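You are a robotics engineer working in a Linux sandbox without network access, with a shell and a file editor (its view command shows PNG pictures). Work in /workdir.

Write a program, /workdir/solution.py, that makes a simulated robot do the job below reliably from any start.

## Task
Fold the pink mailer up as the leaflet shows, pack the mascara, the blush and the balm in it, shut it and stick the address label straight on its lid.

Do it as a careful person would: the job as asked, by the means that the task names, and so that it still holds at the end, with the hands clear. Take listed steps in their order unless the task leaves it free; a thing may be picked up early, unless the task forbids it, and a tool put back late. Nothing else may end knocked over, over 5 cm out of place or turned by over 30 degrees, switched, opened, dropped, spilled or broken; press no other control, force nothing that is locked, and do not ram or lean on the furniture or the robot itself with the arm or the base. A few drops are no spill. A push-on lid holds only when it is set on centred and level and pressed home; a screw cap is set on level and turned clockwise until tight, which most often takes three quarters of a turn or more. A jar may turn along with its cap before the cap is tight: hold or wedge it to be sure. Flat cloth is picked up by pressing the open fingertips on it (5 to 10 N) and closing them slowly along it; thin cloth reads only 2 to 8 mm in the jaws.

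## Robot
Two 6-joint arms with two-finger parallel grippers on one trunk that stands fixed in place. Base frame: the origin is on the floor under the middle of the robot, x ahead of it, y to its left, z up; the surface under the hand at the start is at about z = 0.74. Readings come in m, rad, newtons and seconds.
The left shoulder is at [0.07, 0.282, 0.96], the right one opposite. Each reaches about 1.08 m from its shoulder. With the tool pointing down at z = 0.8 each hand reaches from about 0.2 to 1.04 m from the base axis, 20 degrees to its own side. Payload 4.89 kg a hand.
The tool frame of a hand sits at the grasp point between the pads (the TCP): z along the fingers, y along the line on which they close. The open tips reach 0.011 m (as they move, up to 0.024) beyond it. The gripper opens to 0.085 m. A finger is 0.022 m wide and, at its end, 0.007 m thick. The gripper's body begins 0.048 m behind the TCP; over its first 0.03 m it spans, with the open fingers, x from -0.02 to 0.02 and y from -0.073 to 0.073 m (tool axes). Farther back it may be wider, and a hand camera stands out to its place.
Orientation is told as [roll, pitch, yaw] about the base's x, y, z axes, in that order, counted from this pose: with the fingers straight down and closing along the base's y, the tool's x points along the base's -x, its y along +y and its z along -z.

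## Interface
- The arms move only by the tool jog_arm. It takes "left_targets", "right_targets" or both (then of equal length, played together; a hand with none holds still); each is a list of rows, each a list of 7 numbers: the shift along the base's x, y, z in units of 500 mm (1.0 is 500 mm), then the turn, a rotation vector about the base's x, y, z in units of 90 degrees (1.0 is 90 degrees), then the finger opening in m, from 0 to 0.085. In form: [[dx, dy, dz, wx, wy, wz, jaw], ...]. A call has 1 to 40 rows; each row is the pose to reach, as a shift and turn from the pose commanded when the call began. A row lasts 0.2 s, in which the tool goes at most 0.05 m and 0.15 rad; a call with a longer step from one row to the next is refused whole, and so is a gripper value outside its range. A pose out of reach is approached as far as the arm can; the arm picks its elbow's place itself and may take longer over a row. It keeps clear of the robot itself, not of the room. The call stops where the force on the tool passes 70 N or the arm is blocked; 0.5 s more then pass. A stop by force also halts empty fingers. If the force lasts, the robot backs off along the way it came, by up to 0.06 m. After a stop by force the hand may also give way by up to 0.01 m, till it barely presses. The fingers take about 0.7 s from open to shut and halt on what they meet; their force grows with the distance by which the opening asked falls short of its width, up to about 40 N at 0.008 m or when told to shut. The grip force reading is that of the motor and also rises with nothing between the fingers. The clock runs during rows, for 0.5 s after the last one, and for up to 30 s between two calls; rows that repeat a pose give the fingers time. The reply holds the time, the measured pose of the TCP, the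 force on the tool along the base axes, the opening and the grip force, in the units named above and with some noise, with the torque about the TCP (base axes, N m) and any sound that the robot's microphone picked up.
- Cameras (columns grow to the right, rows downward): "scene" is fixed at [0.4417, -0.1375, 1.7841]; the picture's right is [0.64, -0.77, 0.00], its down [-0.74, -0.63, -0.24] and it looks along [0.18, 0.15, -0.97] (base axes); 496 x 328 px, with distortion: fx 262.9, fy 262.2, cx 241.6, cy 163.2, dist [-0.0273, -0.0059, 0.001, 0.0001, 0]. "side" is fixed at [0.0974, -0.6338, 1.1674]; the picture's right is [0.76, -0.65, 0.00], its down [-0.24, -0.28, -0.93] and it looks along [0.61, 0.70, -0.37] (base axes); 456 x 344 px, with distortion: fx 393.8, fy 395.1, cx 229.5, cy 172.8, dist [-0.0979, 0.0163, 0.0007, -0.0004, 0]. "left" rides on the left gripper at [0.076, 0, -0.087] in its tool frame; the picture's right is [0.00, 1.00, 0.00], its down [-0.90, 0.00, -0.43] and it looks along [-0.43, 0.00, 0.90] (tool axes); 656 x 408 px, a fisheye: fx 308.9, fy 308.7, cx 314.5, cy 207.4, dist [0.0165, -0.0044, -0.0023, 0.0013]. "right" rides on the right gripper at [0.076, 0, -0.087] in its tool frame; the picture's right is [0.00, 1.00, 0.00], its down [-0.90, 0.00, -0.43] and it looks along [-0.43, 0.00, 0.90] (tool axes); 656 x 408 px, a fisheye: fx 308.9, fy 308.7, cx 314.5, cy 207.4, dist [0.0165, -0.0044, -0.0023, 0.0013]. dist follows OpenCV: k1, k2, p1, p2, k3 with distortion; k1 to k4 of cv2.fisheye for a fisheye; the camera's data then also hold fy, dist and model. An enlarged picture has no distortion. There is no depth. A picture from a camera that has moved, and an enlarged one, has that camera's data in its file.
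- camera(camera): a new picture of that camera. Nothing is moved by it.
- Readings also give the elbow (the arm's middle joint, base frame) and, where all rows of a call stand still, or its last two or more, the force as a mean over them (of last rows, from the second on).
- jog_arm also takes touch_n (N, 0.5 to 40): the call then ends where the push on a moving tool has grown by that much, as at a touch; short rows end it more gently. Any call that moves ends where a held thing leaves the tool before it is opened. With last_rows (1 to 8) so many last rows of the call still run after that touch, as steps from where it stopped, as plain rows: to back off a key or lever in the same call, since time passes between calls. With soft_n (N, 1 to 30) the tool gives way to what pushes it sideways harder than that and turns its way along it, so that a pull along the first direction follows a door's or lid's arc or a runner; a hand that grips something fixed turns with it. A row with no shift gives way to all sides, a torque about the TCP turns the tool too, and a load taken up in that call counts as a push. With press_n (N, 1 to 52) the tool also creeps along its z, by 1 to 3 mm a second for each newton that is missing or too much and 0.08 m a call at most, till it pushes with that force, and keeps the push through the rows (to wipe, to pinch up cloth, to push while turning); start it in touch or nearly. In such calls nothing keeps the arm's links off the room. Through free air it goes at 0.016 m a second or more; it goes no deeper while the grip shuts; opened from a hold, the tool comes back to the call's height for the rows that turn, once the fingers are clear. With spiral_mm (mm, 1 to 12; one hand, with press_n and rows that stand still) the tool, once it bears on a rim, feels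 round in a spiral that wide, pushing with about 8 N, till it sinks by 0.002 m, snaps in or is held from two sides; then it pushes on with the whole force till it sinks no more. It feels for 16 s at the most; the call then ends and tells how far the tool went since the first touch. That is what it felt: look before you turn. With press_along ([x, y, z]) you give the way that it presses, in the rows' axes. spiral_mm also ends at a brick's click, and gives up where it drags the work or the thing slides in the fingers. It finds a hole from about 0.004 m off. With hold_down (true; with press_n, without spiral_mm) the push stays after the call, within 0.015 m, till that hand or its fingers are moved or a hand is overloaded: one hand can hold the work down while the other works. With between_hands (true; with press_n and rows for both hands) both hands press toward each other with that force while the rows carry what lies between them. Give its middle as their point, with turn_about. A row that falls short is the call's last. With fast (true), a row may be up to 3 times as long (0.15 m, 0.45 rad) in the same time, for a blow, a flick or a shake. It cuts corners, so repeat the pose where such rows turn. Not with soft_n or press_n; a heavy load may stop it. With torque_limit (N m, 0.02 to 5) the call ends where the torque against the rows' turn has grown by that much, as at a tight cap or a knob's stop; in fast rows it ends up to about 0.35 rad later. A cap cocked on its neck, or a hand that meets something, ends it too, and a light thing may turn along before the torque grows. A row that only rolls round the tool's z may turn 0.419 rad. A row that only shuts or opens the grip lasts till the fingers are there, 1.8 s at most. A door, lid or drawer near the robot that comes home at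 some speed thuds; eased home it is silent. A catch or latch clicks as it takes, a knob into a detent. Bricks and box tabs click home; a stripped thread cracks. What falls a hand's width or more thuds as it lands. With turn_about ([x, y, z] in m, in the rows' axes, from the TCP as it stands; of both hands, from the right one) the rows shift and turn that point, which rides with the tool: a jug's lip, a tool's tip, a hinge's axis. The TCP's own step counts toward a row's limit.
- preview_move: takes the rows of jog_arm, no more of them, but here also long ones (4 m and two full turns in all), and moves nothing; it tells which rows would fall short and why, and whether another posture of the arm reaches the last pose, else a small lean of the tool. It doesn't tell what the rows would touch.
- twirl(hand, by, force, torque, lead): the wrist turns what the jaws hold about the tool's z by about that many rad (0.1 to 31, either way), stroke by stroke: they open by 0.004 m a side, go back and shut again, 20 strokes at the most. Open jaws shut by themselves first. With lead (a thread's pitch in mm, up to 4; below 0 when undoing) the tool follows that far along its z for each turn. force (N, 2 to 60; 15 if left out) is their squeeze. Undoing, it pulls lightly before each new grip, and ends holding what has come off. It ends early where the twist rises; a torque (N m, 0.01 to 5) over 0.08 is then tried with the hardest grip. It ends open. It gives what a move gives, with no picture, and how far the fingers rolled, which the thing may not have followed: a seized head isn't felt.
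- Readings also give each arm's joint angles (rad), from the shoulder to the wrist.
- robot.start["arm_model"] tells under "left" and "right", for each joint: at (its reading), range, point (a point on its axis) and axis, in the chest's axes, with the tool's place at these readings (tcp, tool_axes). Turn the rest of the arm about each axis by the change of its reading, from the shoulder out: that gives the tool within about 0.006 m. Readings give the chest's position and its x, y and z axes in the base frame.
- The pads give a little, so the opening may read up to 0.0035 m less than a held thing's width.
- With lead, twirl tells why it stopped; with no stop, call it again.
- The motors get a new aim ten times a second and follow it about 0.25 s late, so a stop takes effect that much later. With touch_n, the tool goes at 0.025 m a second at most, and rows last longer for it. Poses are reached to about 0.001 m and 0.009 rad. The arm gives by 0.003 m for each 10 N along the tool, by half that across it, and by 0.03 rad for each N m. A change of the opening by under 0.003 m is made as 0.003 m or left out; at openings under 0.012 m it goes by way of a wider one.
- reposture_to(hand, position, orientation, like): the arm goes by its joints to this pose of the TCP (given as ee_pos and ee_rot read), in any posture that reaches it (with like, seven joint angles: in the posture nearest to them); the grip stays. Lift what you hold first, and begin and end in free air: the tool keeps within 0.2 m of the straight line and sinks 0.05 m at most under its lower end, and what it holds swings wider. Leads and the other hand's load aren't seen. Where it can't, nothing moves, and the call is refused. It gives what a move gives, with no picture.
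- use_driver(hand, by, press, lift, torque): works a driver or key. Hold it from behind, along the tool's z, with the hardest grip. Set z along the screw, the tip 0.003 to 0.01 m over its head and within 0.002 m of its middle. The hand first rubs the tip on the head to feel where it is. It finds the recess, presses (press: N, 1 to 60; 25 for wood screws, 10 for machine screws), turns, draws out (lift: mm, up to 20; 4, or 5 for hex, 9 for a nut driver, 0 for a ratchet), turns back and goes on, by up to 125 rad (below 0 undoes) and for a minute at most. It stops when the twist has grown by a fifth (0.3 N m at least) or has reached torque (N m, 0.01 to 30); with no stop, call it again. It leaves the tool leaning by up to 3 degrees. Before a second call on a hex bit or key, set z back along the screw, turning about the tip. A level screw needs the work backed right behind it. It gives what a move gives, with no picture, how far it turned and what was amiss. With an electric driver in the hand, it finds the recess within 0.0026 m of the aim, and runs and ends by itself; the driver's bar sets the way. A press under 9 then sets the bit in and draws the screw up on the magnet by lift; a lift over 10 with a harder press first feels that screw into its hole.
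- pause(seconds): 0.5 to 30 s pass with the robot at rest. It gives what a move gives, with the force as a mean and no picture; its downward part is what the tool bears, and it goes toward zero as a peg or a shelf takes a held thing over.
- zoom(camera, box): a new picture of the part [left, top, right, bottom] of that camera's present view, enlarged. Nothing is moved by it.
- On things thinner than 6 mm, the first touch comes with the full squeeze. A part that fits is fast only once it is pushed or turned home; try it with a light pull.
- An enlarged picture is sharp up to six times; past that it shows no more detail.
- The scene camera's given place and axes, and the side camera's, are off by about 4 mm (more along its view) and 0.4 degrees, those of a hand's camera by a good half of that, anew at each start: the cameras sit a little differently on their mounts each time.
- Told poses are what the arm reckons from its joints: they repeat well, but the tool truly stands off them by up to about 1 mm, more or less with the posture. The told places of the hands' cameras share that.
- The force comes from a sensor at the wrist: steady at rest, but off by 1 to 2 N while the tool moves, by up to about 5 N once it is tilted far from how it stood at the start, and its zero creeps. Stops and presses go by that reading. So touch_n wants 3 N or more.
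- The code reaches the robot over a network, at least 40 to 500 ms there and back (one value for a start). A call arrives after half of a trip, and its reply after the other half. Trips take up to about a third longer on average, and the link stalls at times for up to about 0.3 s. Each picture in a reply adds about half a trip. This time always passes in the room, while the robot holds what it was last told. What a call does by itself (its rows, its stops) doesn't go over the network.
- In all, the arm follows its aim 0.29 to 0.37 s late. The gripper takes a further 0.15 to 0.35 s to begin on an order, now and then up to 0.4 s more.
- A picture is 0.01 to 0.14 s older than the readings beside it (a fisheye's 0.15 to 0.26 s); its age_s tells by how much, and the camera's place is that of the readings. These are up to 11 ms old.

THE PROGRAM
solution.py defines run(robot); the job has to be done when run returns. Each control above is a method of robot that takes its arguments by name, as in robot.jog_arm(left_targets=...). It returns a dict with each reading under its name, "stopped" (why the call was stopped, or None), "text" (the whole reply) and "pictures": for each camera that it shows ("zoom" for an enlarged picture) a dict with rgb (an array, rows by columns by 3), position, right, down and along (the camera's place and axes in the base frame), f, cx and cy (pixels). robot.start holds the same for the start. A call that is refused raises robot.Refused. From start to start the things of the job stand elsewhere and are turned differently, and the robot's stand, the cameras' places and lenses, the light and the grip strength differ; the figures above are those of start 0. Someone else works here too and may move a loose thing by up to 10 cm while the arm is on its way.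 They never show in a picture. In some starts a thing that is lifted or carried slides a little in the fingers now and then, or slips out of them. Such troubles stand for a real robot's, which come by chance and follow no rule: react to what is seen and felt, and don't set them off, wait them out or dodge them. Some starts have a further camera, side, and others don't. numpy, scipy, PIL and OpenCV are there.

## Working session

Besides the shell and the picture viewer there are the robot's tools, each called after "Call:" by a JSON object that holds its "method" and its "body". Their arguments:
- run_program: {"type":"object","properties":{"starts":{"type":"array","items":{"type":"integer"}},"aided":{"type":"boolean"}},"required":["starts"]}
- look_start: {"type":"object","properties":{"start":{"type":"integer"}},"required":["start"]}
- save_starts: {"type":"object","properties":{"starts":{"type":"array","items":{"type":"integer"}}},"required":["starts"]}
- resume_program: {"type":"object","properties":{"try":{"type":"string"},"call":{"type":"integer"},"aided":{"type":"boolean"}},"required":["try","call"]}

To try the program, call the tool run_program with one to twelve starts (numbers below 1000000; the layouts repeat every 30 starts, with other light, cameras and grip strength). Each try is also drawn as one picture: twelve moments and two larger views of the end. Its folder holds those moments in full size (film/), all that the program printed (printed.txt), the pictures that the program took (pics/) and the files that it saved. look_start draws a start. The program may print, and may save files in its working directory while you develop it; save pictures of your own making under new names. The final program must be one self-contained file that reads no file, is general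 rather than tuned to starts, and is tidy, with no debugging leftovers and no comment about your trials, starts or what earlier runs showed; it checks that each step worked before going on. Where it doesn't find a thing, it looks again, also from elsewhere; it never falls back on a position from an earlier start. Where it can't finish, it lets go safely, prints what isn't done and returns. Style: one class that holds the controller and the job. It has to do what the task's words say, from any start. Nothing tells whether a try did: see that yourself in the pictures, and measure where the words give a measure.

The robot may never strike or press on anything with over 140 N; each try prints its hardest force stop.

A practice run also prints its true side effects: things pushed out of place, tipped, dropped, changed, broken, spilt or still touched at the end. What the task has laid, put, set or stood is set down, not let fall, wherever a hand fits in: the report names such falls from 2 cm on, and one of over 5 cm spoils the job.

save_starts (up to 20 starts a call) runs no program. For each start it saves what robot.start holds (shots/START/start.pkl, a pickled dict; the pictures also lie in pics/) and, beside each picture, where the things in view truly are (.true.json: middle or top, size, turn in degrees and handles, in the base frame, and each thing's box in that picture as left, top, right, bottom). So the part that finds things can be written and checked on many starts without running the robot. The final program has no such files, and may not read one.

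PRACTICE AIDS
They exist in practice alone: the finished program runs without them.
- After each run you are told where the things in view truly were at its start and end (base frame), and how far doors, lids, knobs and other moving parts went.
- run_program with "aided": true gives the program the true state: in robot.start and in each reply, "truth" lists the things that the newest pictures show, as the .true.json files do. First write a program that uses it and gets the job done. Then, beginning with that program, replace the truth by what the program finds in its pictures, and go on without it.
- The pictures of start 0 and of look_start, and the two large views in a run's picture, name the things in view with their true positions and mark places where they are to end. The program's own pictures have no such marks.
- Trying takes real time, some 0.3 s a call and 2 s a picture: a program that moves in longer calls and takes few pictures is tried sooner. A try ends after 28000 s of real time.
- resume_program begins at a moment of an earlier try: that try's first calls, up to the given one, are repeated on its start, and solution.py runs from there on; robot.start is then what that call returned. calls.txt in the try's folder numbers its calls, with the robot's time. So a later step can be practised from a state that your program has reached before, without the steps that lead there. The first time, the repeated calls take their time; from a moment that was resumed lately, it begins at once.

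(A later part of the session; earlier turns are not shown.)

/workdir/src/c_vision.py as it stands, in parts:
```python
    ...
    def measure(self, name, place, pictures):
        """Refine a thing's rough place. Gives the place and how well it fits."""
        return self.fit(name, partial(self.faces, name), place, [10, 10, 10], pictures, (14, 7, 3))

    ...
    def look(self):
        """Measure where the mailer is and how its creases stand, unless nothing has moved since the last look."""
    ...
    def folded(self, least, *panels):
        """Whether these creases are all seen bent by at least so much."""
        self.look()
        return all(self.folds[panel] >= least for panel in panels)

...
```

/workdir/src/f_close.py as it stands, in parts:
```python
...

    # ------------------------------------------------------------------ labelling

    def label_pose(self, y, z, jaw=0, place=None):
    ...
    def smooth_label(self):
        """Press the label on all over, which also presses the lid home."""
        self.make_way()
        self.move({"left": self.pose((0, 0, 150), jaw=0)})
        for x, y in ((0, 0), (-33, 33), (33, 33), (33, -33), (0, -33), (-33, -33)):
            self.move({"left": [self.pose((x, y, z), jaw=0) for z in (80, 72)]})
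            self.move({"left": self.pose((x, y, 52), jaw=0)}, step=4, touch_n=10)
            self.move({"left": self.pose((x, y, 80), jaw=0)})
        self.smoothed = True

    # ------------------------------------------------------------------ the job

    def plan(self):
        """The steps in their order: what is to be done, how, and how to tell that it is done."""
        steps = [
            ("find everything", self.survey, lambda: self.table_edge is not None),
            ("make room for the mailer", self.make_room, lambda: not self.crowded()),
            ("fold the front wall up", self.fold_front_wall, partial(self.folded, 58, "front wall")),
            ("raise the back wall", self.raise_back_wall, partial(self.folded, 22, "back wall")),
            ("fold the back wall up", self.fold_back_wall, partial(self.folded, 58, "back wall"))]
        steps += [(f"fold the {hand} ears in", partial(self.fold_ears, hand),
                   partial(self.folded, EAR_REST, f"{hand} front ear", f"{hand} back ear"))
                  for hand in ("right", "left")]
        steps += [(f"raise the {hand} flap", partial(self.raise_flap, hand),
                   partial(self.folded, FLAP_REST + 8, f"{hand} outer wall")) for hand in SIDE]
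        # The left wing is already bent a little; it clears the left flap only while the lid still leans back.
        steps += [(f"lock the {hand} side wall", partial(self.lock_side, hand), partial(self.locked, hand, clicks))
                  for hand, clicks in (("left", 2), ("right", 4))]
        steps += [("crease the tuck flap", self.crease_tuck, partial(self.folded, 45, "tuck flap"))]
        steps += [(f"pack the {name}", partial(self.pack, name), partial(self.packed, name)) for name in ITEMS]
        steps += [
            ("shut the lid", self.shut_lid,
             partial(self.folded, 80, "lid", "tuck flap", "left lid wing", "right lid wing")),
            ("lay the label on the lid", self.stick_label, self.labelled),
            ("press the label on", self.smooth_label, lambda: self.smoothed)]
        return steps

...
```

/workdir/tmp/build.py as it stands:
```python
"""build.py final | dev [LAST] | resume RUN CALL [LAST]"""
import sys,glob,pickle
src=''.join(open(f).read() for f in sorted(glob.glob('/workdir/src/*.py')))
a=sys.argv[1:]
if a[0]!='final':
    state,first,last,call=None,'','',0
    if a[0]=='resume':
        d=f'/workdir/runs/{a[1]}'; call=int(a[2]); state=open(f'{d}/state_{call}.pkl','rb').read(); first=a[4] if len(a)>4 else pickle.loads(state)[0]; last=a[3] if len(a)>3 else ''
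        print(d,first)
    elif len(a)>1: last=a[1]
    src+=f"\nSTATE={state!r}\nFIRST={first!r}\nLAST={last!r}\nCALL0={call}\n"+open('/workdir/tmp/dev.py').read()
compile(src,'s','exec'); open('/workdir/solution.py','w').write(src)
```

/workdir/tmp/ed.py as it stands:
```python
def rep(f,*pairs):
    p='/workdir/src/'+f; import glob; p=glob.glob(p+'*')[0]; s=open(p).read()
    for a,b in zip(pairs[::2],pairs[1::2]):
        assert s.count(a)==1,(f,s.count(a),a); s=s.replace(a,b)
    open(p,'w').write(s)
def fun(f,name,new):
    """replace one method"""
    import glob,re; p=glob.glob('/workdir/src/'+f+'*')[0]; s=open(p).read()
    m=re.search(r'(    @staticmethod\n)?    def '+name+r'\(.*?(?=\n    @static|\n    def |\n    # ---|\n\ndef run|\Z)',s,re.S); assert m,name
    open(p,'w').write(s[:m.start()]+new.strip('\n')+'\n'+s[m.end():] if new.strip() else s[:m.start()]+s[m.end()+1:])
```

```bash
cd /workdir && cat > tmp/e1.py <<'EOF'
exec(open('/workdir/tmp/ed.py').read())
rep('f',
'''        self.smoothed = True

''','''        self.smoothed = True

    def shut(self):
        return self.folded(80, "lid", "tuck flap", "left lid wing", "right lid wing")

    def finished(self):
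        """Whether the label has been pressed on and is seen lying straight on a lid that is still shut."""
        if not (self.smoothed and self.shut()):
            return False
        mailer = self.places["mailer"]
        label, share = self.measure("stuck label", mailer, self.look())
        return share > 0.4 and abs(label[2] - mailer[2]) < 5

''',
'''            ("shut the lid", self.shut_lid,
             partial(self.folded, 80, "lid", "tuck flap", "left lid wing", "right lid wing")),
''','''            ("shut the lid", self.shut_lid, self.shut),
''',
'''            ("press the label on", self.smooth_label, lambda: self.smoothed)]''',
'''            ("press the label on straight", self.smooth_label, self.finished)]''')
# move shut() next to shut_lid
rep('f','''    def shut(self):
        return self.folded(80, "lid", "tuck flap", "left lid wing", "right lid wing")

''','',
'''    # ------------------------------------------------------------------ labelling
''','''    def shut(self):
        """Whether the lid is seen down, with its wings and its tuck flap inside."""
        return self.folded(80, "lid", "tuck flap", "left lid wing", "right lid wing")

    # ------------------------------------------------------------------ labelling
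''')
EOF
python3 tmp/e1.py; python3 tmp/build.py dev; awk 'length>120{print FILENAME": "FNR": "length}' src/*.py
```

```text
(no output)
```

Call:
{"method": "run_program", "body": {"starts": [91,94,96,97,102,105,119,109,92,113,114,116], "aided": true}}

```text
start 91: the program ran to its end; ended at 918 s after 365 calls; force stops 0; side effects: none; picture: runs/083_start91/film.png
truly, at the start (base frame, m): pink mailer middle [0.752, 0.017, 0.741], turned 123.0 degrees; mascara middle [0.756, 0.294, 0.749], turned -14.0 degrees; pink mailer inside top [0.749, 0.015, 0.743], turned 123.0 degrees; blush middle [0.55, 0.419, 0.748], turned -144.0 degrees; balm middle [0.739, -0.245, 0.748], turned 114.0 degrees; address label middle [0.805, -0.353, 0.815], turned -103.0 degrees; pink mailer right inner wall middle [0.641, 0.189, 0.741], turned to 0.0 degrees (shut 90.0, open 0.0); pink mailer right wall top middle [0.66, 0.16, 0.741], turned to 0.0 degrees (shut 90.0, open 0.0); pink mailer right outer wall middle [0.679, 0.131, 0.741], turned to 0.0 degrees (shut 90.0, open 0.0); pink mailer right front ear middle [0.76, 0.174, 0.741], turned to -0.0 degrees (shut 90.0, open 0.0); pink mailer right back ear middle [0.606, 0.075, 0.741], turned to 0.0 degrees (shut 90.0, open 0.0); pink mailer front wall middle [0.83, 0.068, 0.741], turned to 0.0 degrees (shut 90.0, open 0.0); pink mailer left lid wing middle [0.659, -0.18, 0.741], turned to 0.0 degrees (shut 90.0, open 0.0); pink mailer right lid wing middle [0.534, 0.014, 0.741], turned to 0.0 degrees (shut 90.0, open 0.0); label feeder middle [0.839, -0.361, 0.777], turned -103.0 degrees; pink mailer back wall middle [0.674, -0.033, 0.741], turned to -0.0 degrees (shut 90.0, open 0.0)
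truly, at the end (base frame, m): pink mailer middle [0.639, 0.015, 0.741], turned -90.0 degrees; mascara middle [0.642, 0.074, 0.752], turned 0.0 degrees; pink mailer inside top [0.643, 0.015, 0.743], turned -90.0 degrees; blush middle [0.647, 0.02, 0.751], turned 179.0 degrees; balm middle [0.62, -0.04, 0.751], turned 129.0 degrees; address label middle [0.641, 0.015, 0.804], turned -90.0 degrees; pink mailer right wall top middle [0.639, -0.085, 0.805], turned to 89.9 degrees (shut 90.0, open 0.0); pink mailer left wall top middle [0.638, 0.115, 0.805], turned to 86.7 degrees (shut 90.0, open 0.0); pink mailer right lid wing middle [0.639, -0.077, 0.779], turned to 89.0 degrees (shut 90.0, open 0.0); pink mailer right outer wall middle [0.639, -0.088, 0.773], turned to 89.6 degrees (shut 90.0, open 0.0); pink mailer right inner wall middle [0.639, -0.081, 0.774], turned to 89.5 degrees (shut 90.0, open 0.0); pink mailer left outer wall middle [0.638, 0.119, 0.773], turned to 89.6 degrees (shut 90.0, open 0.0); pink mailer left lid wing middle [0.639, 0.108, 0.779], turned to 89.0 degrees (shut 90.0, open 0.0); pink mailer right front ear middle [0.604, -0.085, 0.772], turned to 89.5 degrees (shut 90.0, open 0.0); pink mailer right back ear middle [0.672, -0.085, 0.771], turned to 89.5 degrees (shut 90.0, open 0.0); pink mailer left inner wall middle [0.638, 0.112, 0.774], turned to 92.6 degrees (shut 90.0, open 0.0)
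truly, parts that move: pink mailer right inner wall turns from 90 (shut) to 0 (open) degrees: 0 at the start, 0 to 107.4 on the way, 89.5 at the end; pink mailer right wall top turns from 90 (shut) to 0 (open) degrees: 0 at the start, -0.1 to 98.8 on the way, 89.9 at the end; pink mailer right outer wall turns from 90 (shut) to 0 (open) degrees: 0 at the start, 0 to 90.4 on the way, 89.6 at the end; pink mailer right front ear turns from 90 (shut) to 0 (open) degrees: -0 at the start, -0.3 to 136.7 on the way, 89.5 at the end; pink mailer right back ear turns from 90 (shut) to 0 (open) degrees: 0 at the start, -0.9 to 134.8 on the way, 89.5 at the end; pink mailer front wall turns from 90 (shut) to 0 (open) degrees: 0 at the start, 0 to 134.2 on the way, 89.3 at the end; pink mailer left lid wing turns from 90 (shut) to 0 (open) degrees: 0 at the start, 0 to 99.8 on the way, 89 at the end; pink mailer right lid wing turns from 90 (shut) to 0 (open) degrees: 0 at the start, -0.6 to 99.5 on the way, 89 at the end
calls 365 t=918 real 1427s M639,15,-90 Tflap=88 LWtop=87 LIwall=93

start 94: the program ran to its end; ended at 928 s after 356 calls; force stops 0; side effects: none; picture: runs/083_start94/film.png
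truly, at the start (base frame, m): pink mailer middle [0.557, 0.112, 0.741], turned -124.0 degrees; mascara middle [0.798, 0.38, 0.749], turned -70.0 degrees; pink mailer inside top [0.561, 0.11, 0.743], turned -124.0 degrees; blush middle [0.799, 0.233, 0.748], turned -106.0 degrees; balm middle [0.489, -0.364, 0.748], turned -41.0 degrees; address label middle [0.711, -0.356, 0.815], turned -73.0 degrees; label feeder middle [0.745, -0.345, 0.777], turned -73.0 degrees; pink mailer right lid wing middle [0.646, -0.088, 0.741], turned to 0.0 degrees (shut 90.0, open 0.0); pink mailer left front ear middle [0.553, 0.269, 0.741], turned to -0.0 degrees (shut 90.0, open 0.0); pink mailer right back ear middle [0.562, -0.045, 0.741], turned to 0.0 degrees (shut 90.0, open 0.0); pink mailer left wall top middle [0.652, 0.252, 0.741], turned to 0.0 degrees (shut 90.0, open 0.0); pink mailer left inner wall middle [0.672, 0.281, 0.741], turned to 0.0 degrees (shut 90.0, open 0.0); pink mailer left outer wall middle [0.633, 0.224, 0.741], turned to 0.0 degrees (shut 90.0, open 0.0); pink mailer right inner wall middle [0.443, -0.057, 0.741], turned to 0.0 degrees (shut 90.0, open 0.0); pink mailer right wall top middle [0.462, -0.029, 0.741], turned to 0.0 degrees (shut 90.0, open 0.0); pink mailer front wall middle [0.481, 0.164, 0.741], turned to 0.0 degrees (shut 90.0, open 0.0)
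truly, at the end (base frame, m): pink mailer middle [0.641, 0.018, 0.741], turned -90.0 degrees; mascara middle [0.644, 0.078, 0.752], turned 0.0 degrees; pink mailer inside top [0.645, 0.018, 0.743], turned -90.0 degrees; blush middle [0.647, 0.026, 0.751], turned 178.0 degrees; balm middle [0.623, -0.037, 0.751], turned -40.0 degrees; address label middle [0.644, 0.017, 0.804], turned -90.0 degrees; pink mailer right wall top middle [0.64, -0.082, 0.805], turned to 89.4 degrees (shut 90.0, open 0.0); pink mailer left wall top middle [0.641, 0.118, 0.805], turned to 87.5 degrees (shut 90.0, open 0.0); pink mailer right outer wall middle [0.64, -0.086, 0.773], turned to 89.6 degrees (shut 90.0, open 0.0); pink mailer right lid wing middle [0.641, -0.074, 0.779], turned to 89.0 degrees (shut 90.0, open 0.0); pink mailer left outer wall middle [0.641, 0.121, 0.773], turned to 89.6 degrees (shut 90.0, open 0.0); pink mailer left lid wing middle [0.642, 0.11, 0.779], turned to 89.0 degrees (shut 90.0, open 0.0); pink mailer right inner wall middle [0.64, -0.078, 0.774], turned to 89.9 degrees (shut 90.0, open 0.0); pink mailer right back ear middle [0.674, -0.082, 0.771], turned to 89.5 degrees (shut 90.0, open 0.0); pink mailer left inner wall middle [0.641, 0.114, 0.774], turned to 91.9 degrees (shut 90.0, open 0.0); pink mailer right front ear middle [0.606, -0.082, 0.772], turned to 89.5 degrees (shut 90.0, open 0.0)
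truly, parts that move: pink mailer right lid wing turns from 90 (shut) to 0 (open) degrees: 0 at the start, -0.3 to 99.3 on the way, 89 at the end; pink mailer left front ear turns from 90 (shut) to 0 (open) degrees: -0 at the start, -0.5 to 140.3 on the way, 89.5 at the end; pink mailer right back ear turns from 90 (shut) to 0 (open) degrees: 0 at the start, -1 to 138.4 on the way, 89.5 at the end; pink mailer left wall top turns from 90 (shut) to 0 (open) degrees: 0 at the start, -0.1 to 98.9 on the way, 87.5 at the end; pink mailer left inner wall turns from 90 (shut) to 0 (open) degrees: 0 at the start, 0 to 109.1 on the way, 91.9 at the end; pink mailer left outer wall turns from 90 (shut) to 0 (open) degrees: 0 at the start, 0 to 101.4 on the way, 89.6 at the end; pink mailer right inner wall turns from 90 (shut) to 0 (open) degrees: 0 at the start, 0 to 109.8 on the way, 89.9 at the end; pink mailer right wall top turns from 90 (shut) to 0 (open) degrees: 0 at the start, -0.2 to 99.4 on the way, 89.4 at the end
calls 356 t=928 real 1438s M641,18,-90 Tflap=88 LWtop=88 LIwall=92

start 96: the program ran to its end; ended at 765 s after 332 calls; force stops 0; side effects: none; picture: runs/083_start96/film.png
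truly, at the start (base frame, m): pink mailer middle [0.673, 0.083, 0.741], turned -108.0 degrees; mascara middle [0.878, 0.266, 0.749], turned 55.0 degrees; pink mailer inside top [0.676, 0.082, 0.743], turned -108.0 degrees; blush middle [0.586, 0.351, 0.748], turned -16.0 degrees; balm middle [0.716, -0.193, 0.748], turned 128.0 degrees; address label middle [0.684, -0.326, 0.815], turned -91.0 degrees; label feeder middle [0.719, -0.327, 0.777], turned -91.0 degrees; pink mailer right inner wall middle [0.608, -0.11, 0.741], turned to 0.0 degrees (shut 90.0, open 0.0); pink mailer right wall top middle [0.619, -0.078, 0.741], turned to 0.0 degrees (shut 90.0, open 0.0); pink mailer right back ear middle [0.719, -0.067, 0.741], turned to 0.0 degrees (shut 90.0, open 0.0); pink mailer right outer wall middle [0.63, -0.045, 0.741], turned to 0.0 degrees (shut 90.0, open 0.0); pink mailer left front ear middle [0.626, 0.233, 0.741], turned to -0.0 degrees (shut 90.0, open 0.0); pink mailer right lid wing middle [0.812, -0.085, 0.741], turned to 0.0 degrees (shut 90.0, open 0.0); pink mailer left wall top middle [0.726, 0.244, 0.741], turned to 0.0 degrees (shut 90.0, open 0.0); pink mailer front wall middle [0.585, 0.113, 0.741], turned to 0.0 degrees (shut 90.0, open 0.0); pink mailer right front ear middle [0.545, -0.009, 0.741], turned to -0.0 degrees (shut 90.0, open 0.0)
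truly, at the end (base frame, m): pink mailer middle [0.633, 0.026, 0.741], turned -90.0 degrees; mascara middle [0.634, 0.084, 0.752], turned 0.0 degrees; pink mailer inside top [0.637, 0.026, 0.743], turned -90.0 degrees; blush middle [0.639, 0.027, 0.751], turned -1.0 degrees; balm middle [0.614, -0.031, 0.751], turned 89.0 degrees; address label middle [0.634, 0.027, 0.804], turned -90.0 degrees; pink mailer right wall top middle [0.633, -0.074, 0.805], turned to 86.8 degrees (shut 90.0, open 0.0); pink mailer left wall top middle [0.633, 0.126, 0.805], turned to 85.0 degrees (shut 90.0, open 0.0); pink mailer right lid wing middle [0.634, -0.066, 0.779], turned to 89.0 degrees (shut 90.0, open 0.0); pink mailer right outer wall middle [0.633, -0.077, 0.773], turned to 89.6 degrees (shut 90.0, open 0.0); pink mailer left outer wall middle [0.633, 0.13, 0.773], turned to 89.6 degrees (shut 90.0, open 0.0); pink mailer right inner wall middle [0.633, -0.07, 0.774], turned to 92.5 degrees (shut 90.0, open 0.0); pink mailer left lid wing middle [0.634, 0.119, 0.779], turned to 89.0 degrees (shut 90.0, open 0.0); label feeder middle [0.719, -0.327, 0.777], turned -91.0 degrees; pink mailer right front ear middle [0.599, -0.074, 0.772], turned to 89.5 degrees (shut 90.0, open 0.0); pink mailer right back ear middle [0.667, -0.074, 0.771], turned to 89.5 degrees (shut 90.0, open 0.0)
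truly, parts that move: pink mailer right inner wall turns from 90 (shut) to 0 (open) degrees: 0 at the start, 0 to 109.4 on the way, 92.5 at the end; pink mailer right wall top turns from 90 (shut) to 0 (open) degrees: 0 at the start, 0 to 99.5 on the way, 86.8 at the end; pink mailer right back ear turns from 90 (shut) to 0 (open) degrees: 0 at the start, -1 to 134.8 on the way, 89.5 at the end; pink mailer right outer wall turns from 90 (shut) to 0 (open) degrees: 0 at the start, 0 to 90.4 on the way, 89.6 at the end; pink mailer left front ear turns from 90 (shut) to 0 (open) degrees: -0 at the start, -0.2 to 143.6 on the way, 89.5 at the end; pink mailer right lid wing turns from 90 (shut) to 0 (open) degrees: 0 at the start, 0 to 100 on the way, 89 at the end; pink mailer left wall top turns from 90 (shut) to 0 (open) degrees: 0 at the start, 0 to 94.3 on the way, 85 at the end; pink mailer front wall turns from 90 (shut) to 0 (open) degrees: 0 at the start, 0 to 134.1 on the way, 89.3 at the end
calls 332 t=765 real 1244s M633,26,-90 Tflap=88 LWtop=85 LIwall=94 RWtop=87 RIwall=92

start 97: the program ran to its end; ended at 757 s after 341 calls; force stops 0; side effects: none; picture: runs/083_start97/film.png
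truly, at the start (base frame, m): pink mailer middle [0.605, 0.098, 0.741], turned -76.0 degrees; mascara middle [0.707, 0.442, 0.749], turned 147.0 degrees; pink mailer inside top [0.609, 0.099, 0.743], turned -76.0 degrees; blush middle [0.591, 0.453, 0.748], turned 127.0 degrees; balm middle [0.851, -0.101, 0.748], turned -100.0 degrees; address label middle [0.653, -0.345, 0.815], turned -76.0 degrees; pink mailer left inner wall middle [0.555, 0.296, 0.741], turned to 0.0 degrees (shut 90.0, open 0.0); pink mailer left wall top middle [0.564, 0.263, 0.741], turned to 0.0 degrees (shut 90.0, open 0.0); pink mailer left outer wall middle [0.572, 0.229, 0.741], turned to 0.0 degrees (shut 90.0, open 0.0); pink mailer left back ear middle [0.663, 0.244, 0.741], turned to 0.0 degrees (shut 90.0, open 0.0); pink mailer right front ear middle [0.548, -0.048, 0.741], turned to -0.0 degrees (shut 90.0, open 0.0); pink mailer left front ear middle [0.485, 0.199, 0.741], turned to -0.0 degrees (shut 90.0, open 0.0); pink mailer right wall top middle [0.647, -0.066, 0.741], turned to 0.0 degrees (shut 90.0, open 0.0); pink mailer right inner wall middle [0.656, -0.099, 0.741], turned to 0.0 degrees (shut 90.0, open 0.0); pink mailer right outer wall middle [0.639, -0.032, 0.741], turned to 0.0 degrees (shut 90.0, open 0.0); pink mailer left lid wing middle [0.757, 0.256, 0.741], turned to 0.0 degrees (shut 90.0, open 0.0)
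truly, at the end (base frame, m): pink mailer middle [0.637, 0.017, 0.741], turned -90.0 degrees; mascara middle [0.638, 0.076, 0.752], turned -179.0 degrees; pink mailer inside top [0.641, 0.017, 0.743], turned -90.0 degrees; blush middle [0.641, 0.018, 0.751], turned -180.0 degrees; balm middle [0.618, -0.04, 0.751], turned -124.0 degrees; address label middle [0.639, 0.017, 0.804], turned -90.0 degrees; pink mailer right wall top middle [0.637, -0.084, 0.805], turned to 88.6 degrees (shut 90.0, open 0.0); pink mailer left wall top middle [0.637, 0.117, 0.805], turned to 87.0 degrees (shut 90.0, open 0.0); label feeder middle [0.687, -0.336, 0.777], turned -76.0 degrees; pink mailer right outer wall middle [0.637, -0.087, 0.773], turned to 89.6 degrees (shut 90.0, open 0.0); pink mailer right lid wing middle [0.638, -0.076, 0.779], turned to 89.0 degrees (shut 90.0, open 0.0); pink mailer left outer wall middle [0.637, 0.12, 0.773], turned to 89.6 degrees (shut 90.0, open 0.0); pink mailer left lid wing middle [0.638, 0.109, 0.779], turned to 89.0 degrees (shut 90.0, open 0.0); pink mailer right inner wall middle [0.637, -0.08, 0.774], turned to 90.8 degrees (shut 90.0, open 0.0); pink mailer left inner wall middle [0.637, 0.113, 0.774], turned to 92.3 degrees (shut 90.0, open 0.0); pink mailer right front ear middle [0.603, -0.083, 0.772], turned to 89.5 degrees (shut 90.0, open 0.0)
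truly, parts that move: pink mailer left inner wall turns from 90 (shut) to 0 (open) degrees: 0 at the start, 0 to 108.2 on the way, 92.3 at the end; pink mailer left wall top turns from 90 (shut) to 0 (open) degrees: 0 at the start, -0.1 to 97.2 on the way, 87 at the end; pink mailer left outer wall turns from 90 (shut) to 0 (open) degrees: 0 at the start, 0 to 102.3 on the way, 89.6 at the end; pink mailer left back ear turns from 90 (shut) to 0 (open) degrees: 0 at the start, -0.9 to 139.5 on the way, 89.5 at the end; pink mailer right front ear turns from 90 (shut) to 0 (open) degrees: -0 at the start, -0.7 to 137.4 on the way, 89.5 at the end; pink mailer left front ear turns from 90 (shut) to 0 (open) degrees: -0 at the start, -0.7 to 140.9 on the way, 89.5 at the end; pink mailer right wall top turns from 90 (shut) to 0 (open) degrees: 0 at the start, -0.2 to 99.8 on the way, 88.6 at the end; pink mailer right inner wall turns from 90 (shut) to 0 (open) degrees: 0 at the start, 0 to 107.8 on the way, 90.8 at the end
calls 341 t=757 real 1232s M637,17,-90 Tflap=88 LWtop=87 LIwall=92

start 102: the program ran to its end; ended at 942 s after 369 calls; force stops 0; side effects: none; picture: runs/083_start102/film.png
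truly, at the start (base frame, m): pink mailer middle [0.632, 0.118, 0.741], turned -83.0 degrees; mascara middle [0.597, 0.447, 0.749], turned -145.0 degrees; pink mailer inside top [0.636, 0.119, 0.743], turned -83.0 degrees; blush middle [0.753, 0.364, 0.748], turned -148.0 degrees; balm middle [0.639, -0.183, 0.748], turned -3.0 degrees; address label middle [0.618, -0.328, 0.815], turned -119.0 degrees; pink mailer right inner wall middle [0.657, -0.084, 0.741], turned to 0.0 degrees (shut 90.0, open 0.0); pink mailer left inner wall middle [0.606, 0.321, 0.741], turned to 0.0 degrees (shut 90.0, open 0.0); pink mailer left wall top middle [0.611, 0.287, 0.741], turned to 0.0 degrees (shut 90.0, open 0.0); pink mailer right wall top middle [0.653, -0.05, 0.741], turned to 0.0 degrees (shut 90.0, open 0.0); pink mailer left back ear middle [0.707, 0.256, 0.741], turned to 0.0 degrees (shut 90.0, open 0.0); pink mailer left outer wall middle [0.615, 0.252, 0.741], turned to 0.0 degrees (shut 90.0, open 0.0); pink mailer right outer wall middle [0.648, -0.016, 0.741], turned to 0.0 degrees (shut 90.0, open 0.0); pink mailer right front ear middle [0.557, -0.019, 0.741], turned to -0.0 degrees (shut 90.0, open 0.0); label feeder middle [0.649, -0.344, 0.777], turned -119.0 degrees; pink mailer left lid wing middle [0.801, 0.256, 0.741], turned to 0.0 degrees (shut 90.0, open 0.0)
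truly, at the end (base frame, m): pink mailer middle [0.639, 0.027, 0.741], turned -90.0 degrees; mascara middle [0.641, 0.084, 0.769], turned 179.0 degrees; pink mailer inside top [0.643, 0.027, 0.743], turned -90.0 degrees; blush middle [0.645, 0.07, 0.751], turned 180.0 degrees; balm middle [0.62, -0.027, 0.751], turned -62.0 degrees; address label middle [0.641, 0.026, 0.804], turned -90.0 degrees; pink mailer right wall top middle [0.638, -0.073, 0.805], turned to 87.8 degrees (shut 90.0, open 0.0); pink mailer left wall top middle [0.639, 0.127, 0.805], turned to 85.6 degrees (shut 90.0, open 0.0); label feeder middle [0.649, -0.344, 0.777], turned -119.0 degrees; pink mailer right outer wall middle [0.638, -0.077, 0.773], turned to 89.6 degrees (shut 90.0, open 0.0); pink mailer right lid wing middle [0.639, -0.066, 0.779], turned to 89.0 degrees (shut 90.0, open 0.0); pink mailer right inner wall middle [0.638, -0.07, 0.774], turned to 91.5 degrees (shut 90.0, open 0.0); pink mailer left outer wall middle [0.639, 0.13, 0.773], turned to 89.6 degrees (shut 90.0, open 0.0); pink mailer left lid wing middle [0.64, 0.119, 0.779], turned to 89.0 degrees (shut 90.0, open 0.0); pink mailer right front ear middle [0.604, -0.073, 0.772], turned to 89.5 degrees (shut 90.0, open 0.0); pink mailer right back ear middle [0.672, -0.073, 0.771], turned to 89.5 degrees (shut 90.0, open 0.0)
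truly, parts that move: pink mailer right inner wall turns from 90 (shut) to 0 (open) degrees: 0 at the start, 0 to 109.5 on the way, 91.5 at the end; pink mailer left inner wall turns from 90 (shut) to 0 (open) degrees: 0 at the start, 0 to 109.6 on the way, 93.7 at the end; pink mailer left wall top turns from 90 (shut) to 0 (open) degrees: 0 at the start, 0 to 90.7 on the way, 85.6 at the end; pink mailer right wall top turns from 90 (shut) to 0 (open) degrees: 0 at the start, 0 to 99.5 on the way, 87.8 at the end; pink mailer left back ear turns from 90 (shut) to 0 (open) degrees: 0 at the start, -0.9 to 137.4 on the way, 89.6 at the end; pink mailer left outer wall turns from 90 (shut) to 0 (open) degrees: 0 at the start, 0 to 101.2 on the way, 89.6 at the end; pink mailer right outer wall turns from 90 (shut) to 0 (open) degrees: 0 at the start, 0 to 90.4 on the way, 89.6 at the end; pink mailer right front ear turns from 90 (shut) to 0 (open) degrees: -0 at the start, -0.7 to 138 on the way, 89.5 at the end
Could not pack the blush: stopped in row 14 (left hand): the held thing left the tool; the commanded pose is now the measured one
Could not pack the blush: stopped in row 12 (left hand): the held thing left the tool; the commanded pose is now the measured one
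Could not pack the blush: stopped in row 12 (left hand): the held thing left the tool; the commanded pose is now the measured one
calls 369 t=942 real 1450s M639,27,-90 Tflap=88 LWtop=86 LIwall=94 RWtop=88

start 105: the program ran to its end; ended at 857 s after 360 calls; force stops 0; side effects: none; picture: runs/083_start105/film.png
truly, at the start (base frame, m): pink mailer middle [0.57, 0.02, 0.741], turned -120.0 degrees; mascara middle [0.815, 0.411, 0.749], turned 126.0 degrees; pink mailer inside top [0.574, 0.018, 0.743], turned -120.0 degrees; blush middle [0.793, 0.19, 0.748], turned -176.0 degrees; balm middle [0.601, -0.296, 0.748], turned -73.0 degrees; address label middle [0.701, -0.328, 0.815], turned -60.0 degrees; pink mailer right inner wall middle [0.467, -0.157, 0.741], turned to 0.0 degrees (shut 90.0, open 0.0); pink mailer left front ear middle [0.555, 0.176, 0.741], turned to -0.0 degrees (shut 90.0, open 0.0); pink mailer right wall top middle [0.485, -0.127, 0.741], turned to 0.0 degrees (shut 90.0, open 0.0); pink mailer right back ear middle [0.585, -0.137, 0.741], turned to 0.0 degrees (shut 90.0, open 0.0); pink mailer right outer wall middle [0.502, -0.097, 0.741], turned to 0.0 degrees (shut 90.0, open 0.0); pink mailer left outer wall middle [0.638, 0.136, 0.741], turned to 0.0 degrees (shut 90.0, open 0.0); pink mailer front wall middle [0.49, 0.067, 0.741], turned to 0.0 degrees (shut 90.0, open 0.0); pink mailer left wall top middle [0.656, 0.166, 0.741], turned to 0.0 degrees (shut 90.0, open 0.0); pink mailer right lid wing middle [0.672, -0.173, 0.741], turned to 0.0 degrees (shut 90.0, open 0.0); pink mailer left inner wall middle [0.673, 0.196, 0.741], turned to 0.0 degrees (shut 90.0, open 0.0)
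truly, at the end (base frame, m): pink mailer middle [0.632, 0.016, 0.741], turned -90.0 degrees; mascara middle [0.635, 0.075, 0.752], turned 180.0 degrees; pink mailer inside top [0.636, 0.016, 0.743], turned -90.0 degrees; blush middle [0.638, 0.017, 0.751], turned 179.0 degrees; balm middle [0.612, -0.04, 0.751], turned -42.0 degrees; address label middle [0.634, 0.016, 0.804], turned -90.0 degrees; pink mailer right wall top middle [0.632, -0.084, 0.805], turned to 87.2 degrees (shut 90.0, open 0.0); pink mailer left wall top middle [0.632, 0.117, 0.805], turned to 86.0 degrees (shut 90.0, open 0.0); label feeder middle [0.731, -0.311, 0.777], turned -60.0 degrees; pink mailer right lid wing middle [0.633, -0.076, 0.779], turned to 89.0 degrees (shut 90.0, open 0.0); pink mailer right outer wall middle [0.632, -0.087, 0.773], turned to 89.6 degrees (shut 90.0, open 0.0); pink mailer left outer wall middle [0.632, 0.12, 0.773], turned to 89.6 degrees (shut 90.0, open 0.0); pink mailer right inner wall middle [0.632, -0.08, 0.774], turned to 92.2 degrees (shut 90.0, open 0.0); pink mailer left lid wing middle [0.633, 0.109, 0.779], turned to 89.0 degrees (shut 90.0, open 0.0); pink mailer right front ear middle [0.598, -0.084, 0.772], turned to 89.5 degrees (shut 90.0, open 0.0); pink mailer right back ear middle [0.666, -0.084, 0.771], turned to 89.5 degrees (shut 90.0, open 0.0)
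truly, parts that move: pink mailer right inner wall turns from 90 (shut) to 0 (open) degrees: 0 at the start, 0 to 108.7 on the way, 92.2 at the end; pink mailer left front ear turns from 90 (shut) to 0 (open) degrees: -0 at the start, -0.2 to 141.8 on the way, 89.5 at the end; pink mailer right wall top turns from 90 (shut) to 0 (open) degrees: 0 at the start, -0.2 to 99.6 on the way, 87.2 at the end; pink mailer right back ear turns from 90 (shut) to 0 (open) degrees: 0 at the start, -1 to 136.6 on the way, 89.5 at the end; pink mailer right outer wall turns from 90 (shut) to 0 (open) degrees: 0 at the start, 0 to 90.4 on the way, 89.6 at the end; pink mailer left outer wall turns from 90 (shut) to 0 (open) degrees: 0 at the start, 0 to 101.7 on the way, 89.6 at the end; pink mailer front wall turns from 90 (shut) to 0 (open) degrees: 0 at the start, 0 to 134.2 on the way, 89.3 at the end; pink mailer left wall top turns from 90 (shut) to 0 (open) degrees: 0 at the start, -0.1 to 88.1 on the way, 86 at the end
calls 360 t=856 real 1392s M632,16,-90 Tflap=88 LWtop=86 LIwall=93 RWtop=87 RIwall=92

start 119: the program ran to its end; ended at 802 s after 366 calls; force stops 0; side effects: none; picture: runs/083_start119/film.png
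truly, at the start (base frame, m): pink mailer middle [0.695, 0.011, 0.741], turned -137.0 degrees; mascara middle [0.613, 0.328, 0.749], turned -71.0 degrees; pink mailer inside top [0.697, 0.008, 0.743], turned -137.0 degrees; blush middle [0.798, 0.27, 0.748], turned -41.0 degrees; balm middle [0.628, -0.225, 0.748], turned -116.0 degrees; address label middle [0.739, -0.312, 0.815], turned -97.0 degrees; label feeder middle [0.774, -0.317, 0.777], turned -97.0 degrees; pink mailer right lid wing middle [0.738, -0.203, 0.741], turned to 0.0 degrees (shut 90.0, open 0.0); pink mailer right back ear middle [0.665, -0.143, 0.741], turned to 0.0 degrees (shut 90.0, open 0.0); pink mailer front wall middle [0.631, 0.078, 0.741], turned to 0.0 degrees (shut 90.0, open 0.0); pink mailer lid middle [0.821, -0.123, 0.741], turned to -0.0 degrees (shut 90.0, open 0.0); pink mailer left front ear middle [0.724, 0.165, 0.741], turned to -0.0 degrees (shut 90.0, open 0.0); pink mailer right front ear middle [0.539, -0.01, 0.741], turned to -0.0 degrees (shut 90.0, open 0.0); pink mailer tuck flap middle [0.882, -0.187, 0.741], turned to -0.0 degrees (shut 90.0, open 0.0); pink mailer right wall top middle [0.571, -0.106, 0.741], turned to 0.0 degrees (shut 90.0, open 0.0); pink mailer right inner wall middle [0.546, -0.13, 0.741], turned to 0.0 degrees (shut 90.0, open 0.0)
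truly, at the end (base frame, m): pink mailer middle [0.637, 0.018, 0.741], turned -90.0 degrees; mascara middle [0.64, 0.077, 0.752], turned 0.0 degrees; pink mailer inside top [0.641, 0.018, 0.743], turned -90.0 degrees; blush middle [0.644, 0.021, 0.751], turned -3.0 degrees; balm middle [0.618, -0.037, 0.751], turned -108.0 degrees; address label middle [0.639, 0.018, 0.804], turned -90.0 degrees; pink mailer right wall top middle [0.637, -0.082, 0.805], turned to 87.4 degrees (shut 90.0, open 0.0); pink mailer left wall top middle [0.638, 0.118, 0.805], turned to 84.8 degrees (shut 90.0, open 0.0); pink mailer right outer wall middle [0.637, -0.086, 0.773], turned to 89.6 degrees (shut 90.0, open 0.0); pink mailer right lid wing middle [0.638, -0.074, 0.779], turned to 89.0 degrees (shut 90.0, open 0.0); pink mailer left outer wall middle [0.638, 0.122, 0.773], turned to 89.6 degrees (shut 90.0, open 0.0); pink mailer left lid wing middle [0.638, 0.11, 0.779], turned to 89.0 degrees (shut 90.0, open 0.0); pink mailer right inner wall middle [0.637, -0.078, 0.774], turned to 91.9 degrees (shut 90.0, open 0.0); pink mailer left inner wall middle [0.638, 0.114, 0.774], turned to 94.5 degrees (shut 90.0, open 0.0); pink mailer right front ear middle [0.603, -0.082, 0.772], turned to 89.5 degrees (shut 90.0, open 0.0); pink mailer right back ear middle [0.671, -0.082, 0.771], turned to 89.5 degrees (shut 90.0, open 0.0)
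truly, parts that move: pink mailer right lid wing turns from 90 (shut) to 0 (open) degrees: 0 at the start, 0 to 100 on the way, 89 at the end; pink mailer right back ear turns from 90 (shut) to 0 (open) degrees: 0 at the start, -1 to 133.8 on the way, 89.5 at the end; pink mailer front wall turns from 90 (shut) to 0 (open) degrees: 0 at the start, 0 to 134.4 on the way, 89.3 at the end; pink mailer lid turns from 90 (shut) to 0 (open) degrees: -0 at the start, -49.2 to 91.5 on the way, 91.5 at the end; pink mailer left front ear turns from 90 (shut) to 0 (open) degrees: -0 at the start, -0.5 to 142 on the way, 89.5 at the end; pink mailer right front ear turns from 90 (shut) to 0 (open) degrees: -0 at the start, -0.5 to 137.6 on the way, 89.5 at the end; pink mailer tuck flap turns from 90 (shut) to 0 (open) degrees: -0 at the start, -0 to 126.4 on the way, 88.1 at the end; pink mailer right wall top turns from 90 (shut) to 0 (open) degrees: 0 at the start, 0 to 99.6 on the way, 87.4 at the end
Could not make room for the mailer: the blush is not in the fingers
calls 366 t=802 real 1314s M637,18,-90 Tflap=88 LWtop=85 LIwall=94 RWtop=87 RIwall=92

start 109: the program ran to its end; ended at 761 s after 332 calls; force stops 0; side effects: none; picture: runs/083_start109/film.png
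truly, at the start (base frame, m): pink mailer middle [0.576, 0.08, 0.741], turned -110.0 degrees; mascara middle [0.752, 0.288, 0.749], turned -107.0 degrees; pink mailer inside top [0.58, 0.078, 0.743], turned -110.0 degrees; blush middle [0.836, 0.269, 0.748], turned -91.0 degrees; balm middle [0.534, -0.28, 0.748], turned 15.0 degrees; address label middle [0.686, -0.251, 0.815], turned -110.0 degrees; pink mailer left front ear middle [0.535, 0.231, 0.741], turned to -0.0 degrees (shut 90.0, open 0.0); pink mailer left outer wall middle [0.624, 0.206, 0.741], turned to 0.0 degrees (shut 90.0, open 0.0); pink mailer left wall top middle [0.636, 0.239, 0.741], turned to 0.0 degrees (shut 90.0, open 0.0); pink mailer left inner wall middle [0.648, 0.271, 0.741], turned to 0.0 degrees (shut 90.0, open 0.0); pink mailer right inner wall middle [0.505, -0.112, 0.741], turned to 0.0 degrees (shut 90.0, open 0.0); pink mailer right back ear middle [0.618, -0.072, 0.741], turned to 0.0 degrees (shut 90.0, open 0.0); label feeder middle [0.719, -0.263, 0.777], turned -110.0 degrees; pink mailer right wall top middle [0.517, -0.08, 0.741], turned to 0.0 degrees (shut 90.0, open 0.0); pink mailer front wall middle [0.489, 0.112, 0.741], turned to 0.0 degrees (shut 90.0, open 0.0); pink mailer right outer wall middle [0.529, -0.047, 0.741], turned to 0.0 degrees (shut 90.0, open 0.0)
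truly, at the end (base frame, m): pink mailer middle [0.637, 0.076, 0.741], turned -90.0 degrees; mascara middle [0.639, 0.136, 0.752], turned 180.0 degrees; pink mailer inside top [0.641, 0.076, 0.743], turned -90.0 degrees; blush middle [0.645, 0.083, 0.751], turned -3.0 degrees; balm middle [0.619, 0.021, 0.751], turned 15.0 degrees; address label middle [0.64, 0.076, 0.804], turned -91.0 degrees; pink mailer right wall top middle [0.637, -0.024, 0.805], turned to 87.4 degrees (shut 90.0, open 0.0); pink mailer left wall top middle [0.638, 0.177, 0.805], turned to 88.3 degrees (shut 90.0, open 0.0); label feeder middle [0.719, -0.263, 0.777], turned -110.0 degrees; pink mailer right lid wing middle [0.637, -0.016, 0.779], turned to 89.0 degrees (shut 90.0, open 0.0); pink mailer right outer wall middle [0.637, -0.027, 0.773], turned to 89.6 degrees (shut 90.0, open 0.0); pink mailer left outer wall middle [0.638, 0.18, 0.773], turned to 89.6 degrees (shut 90.0, open 0.0); pink mailer left lid wing middle [0.639, 0.169, 0.779], turned to 89.0 degrees (shut 90.0, open 0.0); pink mailer right inner wall middle [0.637, -0.02, 0.774], turned to 91.9 degrees (shut 90.0, open 0.0); pink mailer right back ear middle [0.67, -0.024, 0.771], turned to 89.5 degrees (shut 90.0, open 0.0); pink mailer right front ear middle [0.602, -0.024, 0.772], turned to 89.5 degrees (shut 90.0, open 0.0)
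truly, parts that move: pink mailer left front ear turns from 90 (shut) to 0 (open) degrees: -0 at the start, -0.5 to 142.1 on the way, 89.5 at the end; pink mailer left outer wall turns from 90 (shut) to 0 (open) degrees: 0 at the start, 0 to 102.4 on the way, 89.6 at the end; pink mailer left wall top turns from 90 (shut) to 0 (open) degrees: 0 at the start, 0 to 97.2 on the way, 88.3 at the end; pink mailer left inner wall turns from 90 (shut) to 0 (open) degrees: 0 at the start, 0 to 109 on the way, 91.1 at the end; pink mailer right inner wall turns from 90 (shut) to 0 (open) degrees: 0 at the start, 0 to 109.3 on the way, 91.9 at the end; pink mailer right back ear turns from 90 (shut) to 0 (open) degrees: 0 at the start, -0.9 to 135.3 on the way, 89.5 at the end; pink mailer right wall top turns from 90 (shut) to 0 (open) degrees: 0 at the start, 0 to 99.6 on the way, 87.4 at the end; pink mailer front wall turns from 90 (shut) to 0 (open) degrees: 0 at the start, 0 to 134.3 on the way, 89.3 at the end
calls 332 t=761 real 1203s M637,76,-90 Tflap=88 LWtop=88 RWtop=87 RIwall=92

start 92: the program ran to its end; ended at 857 s after 369 calls; force stops 0; side effects: none; picture: runs/083_start92/film.png
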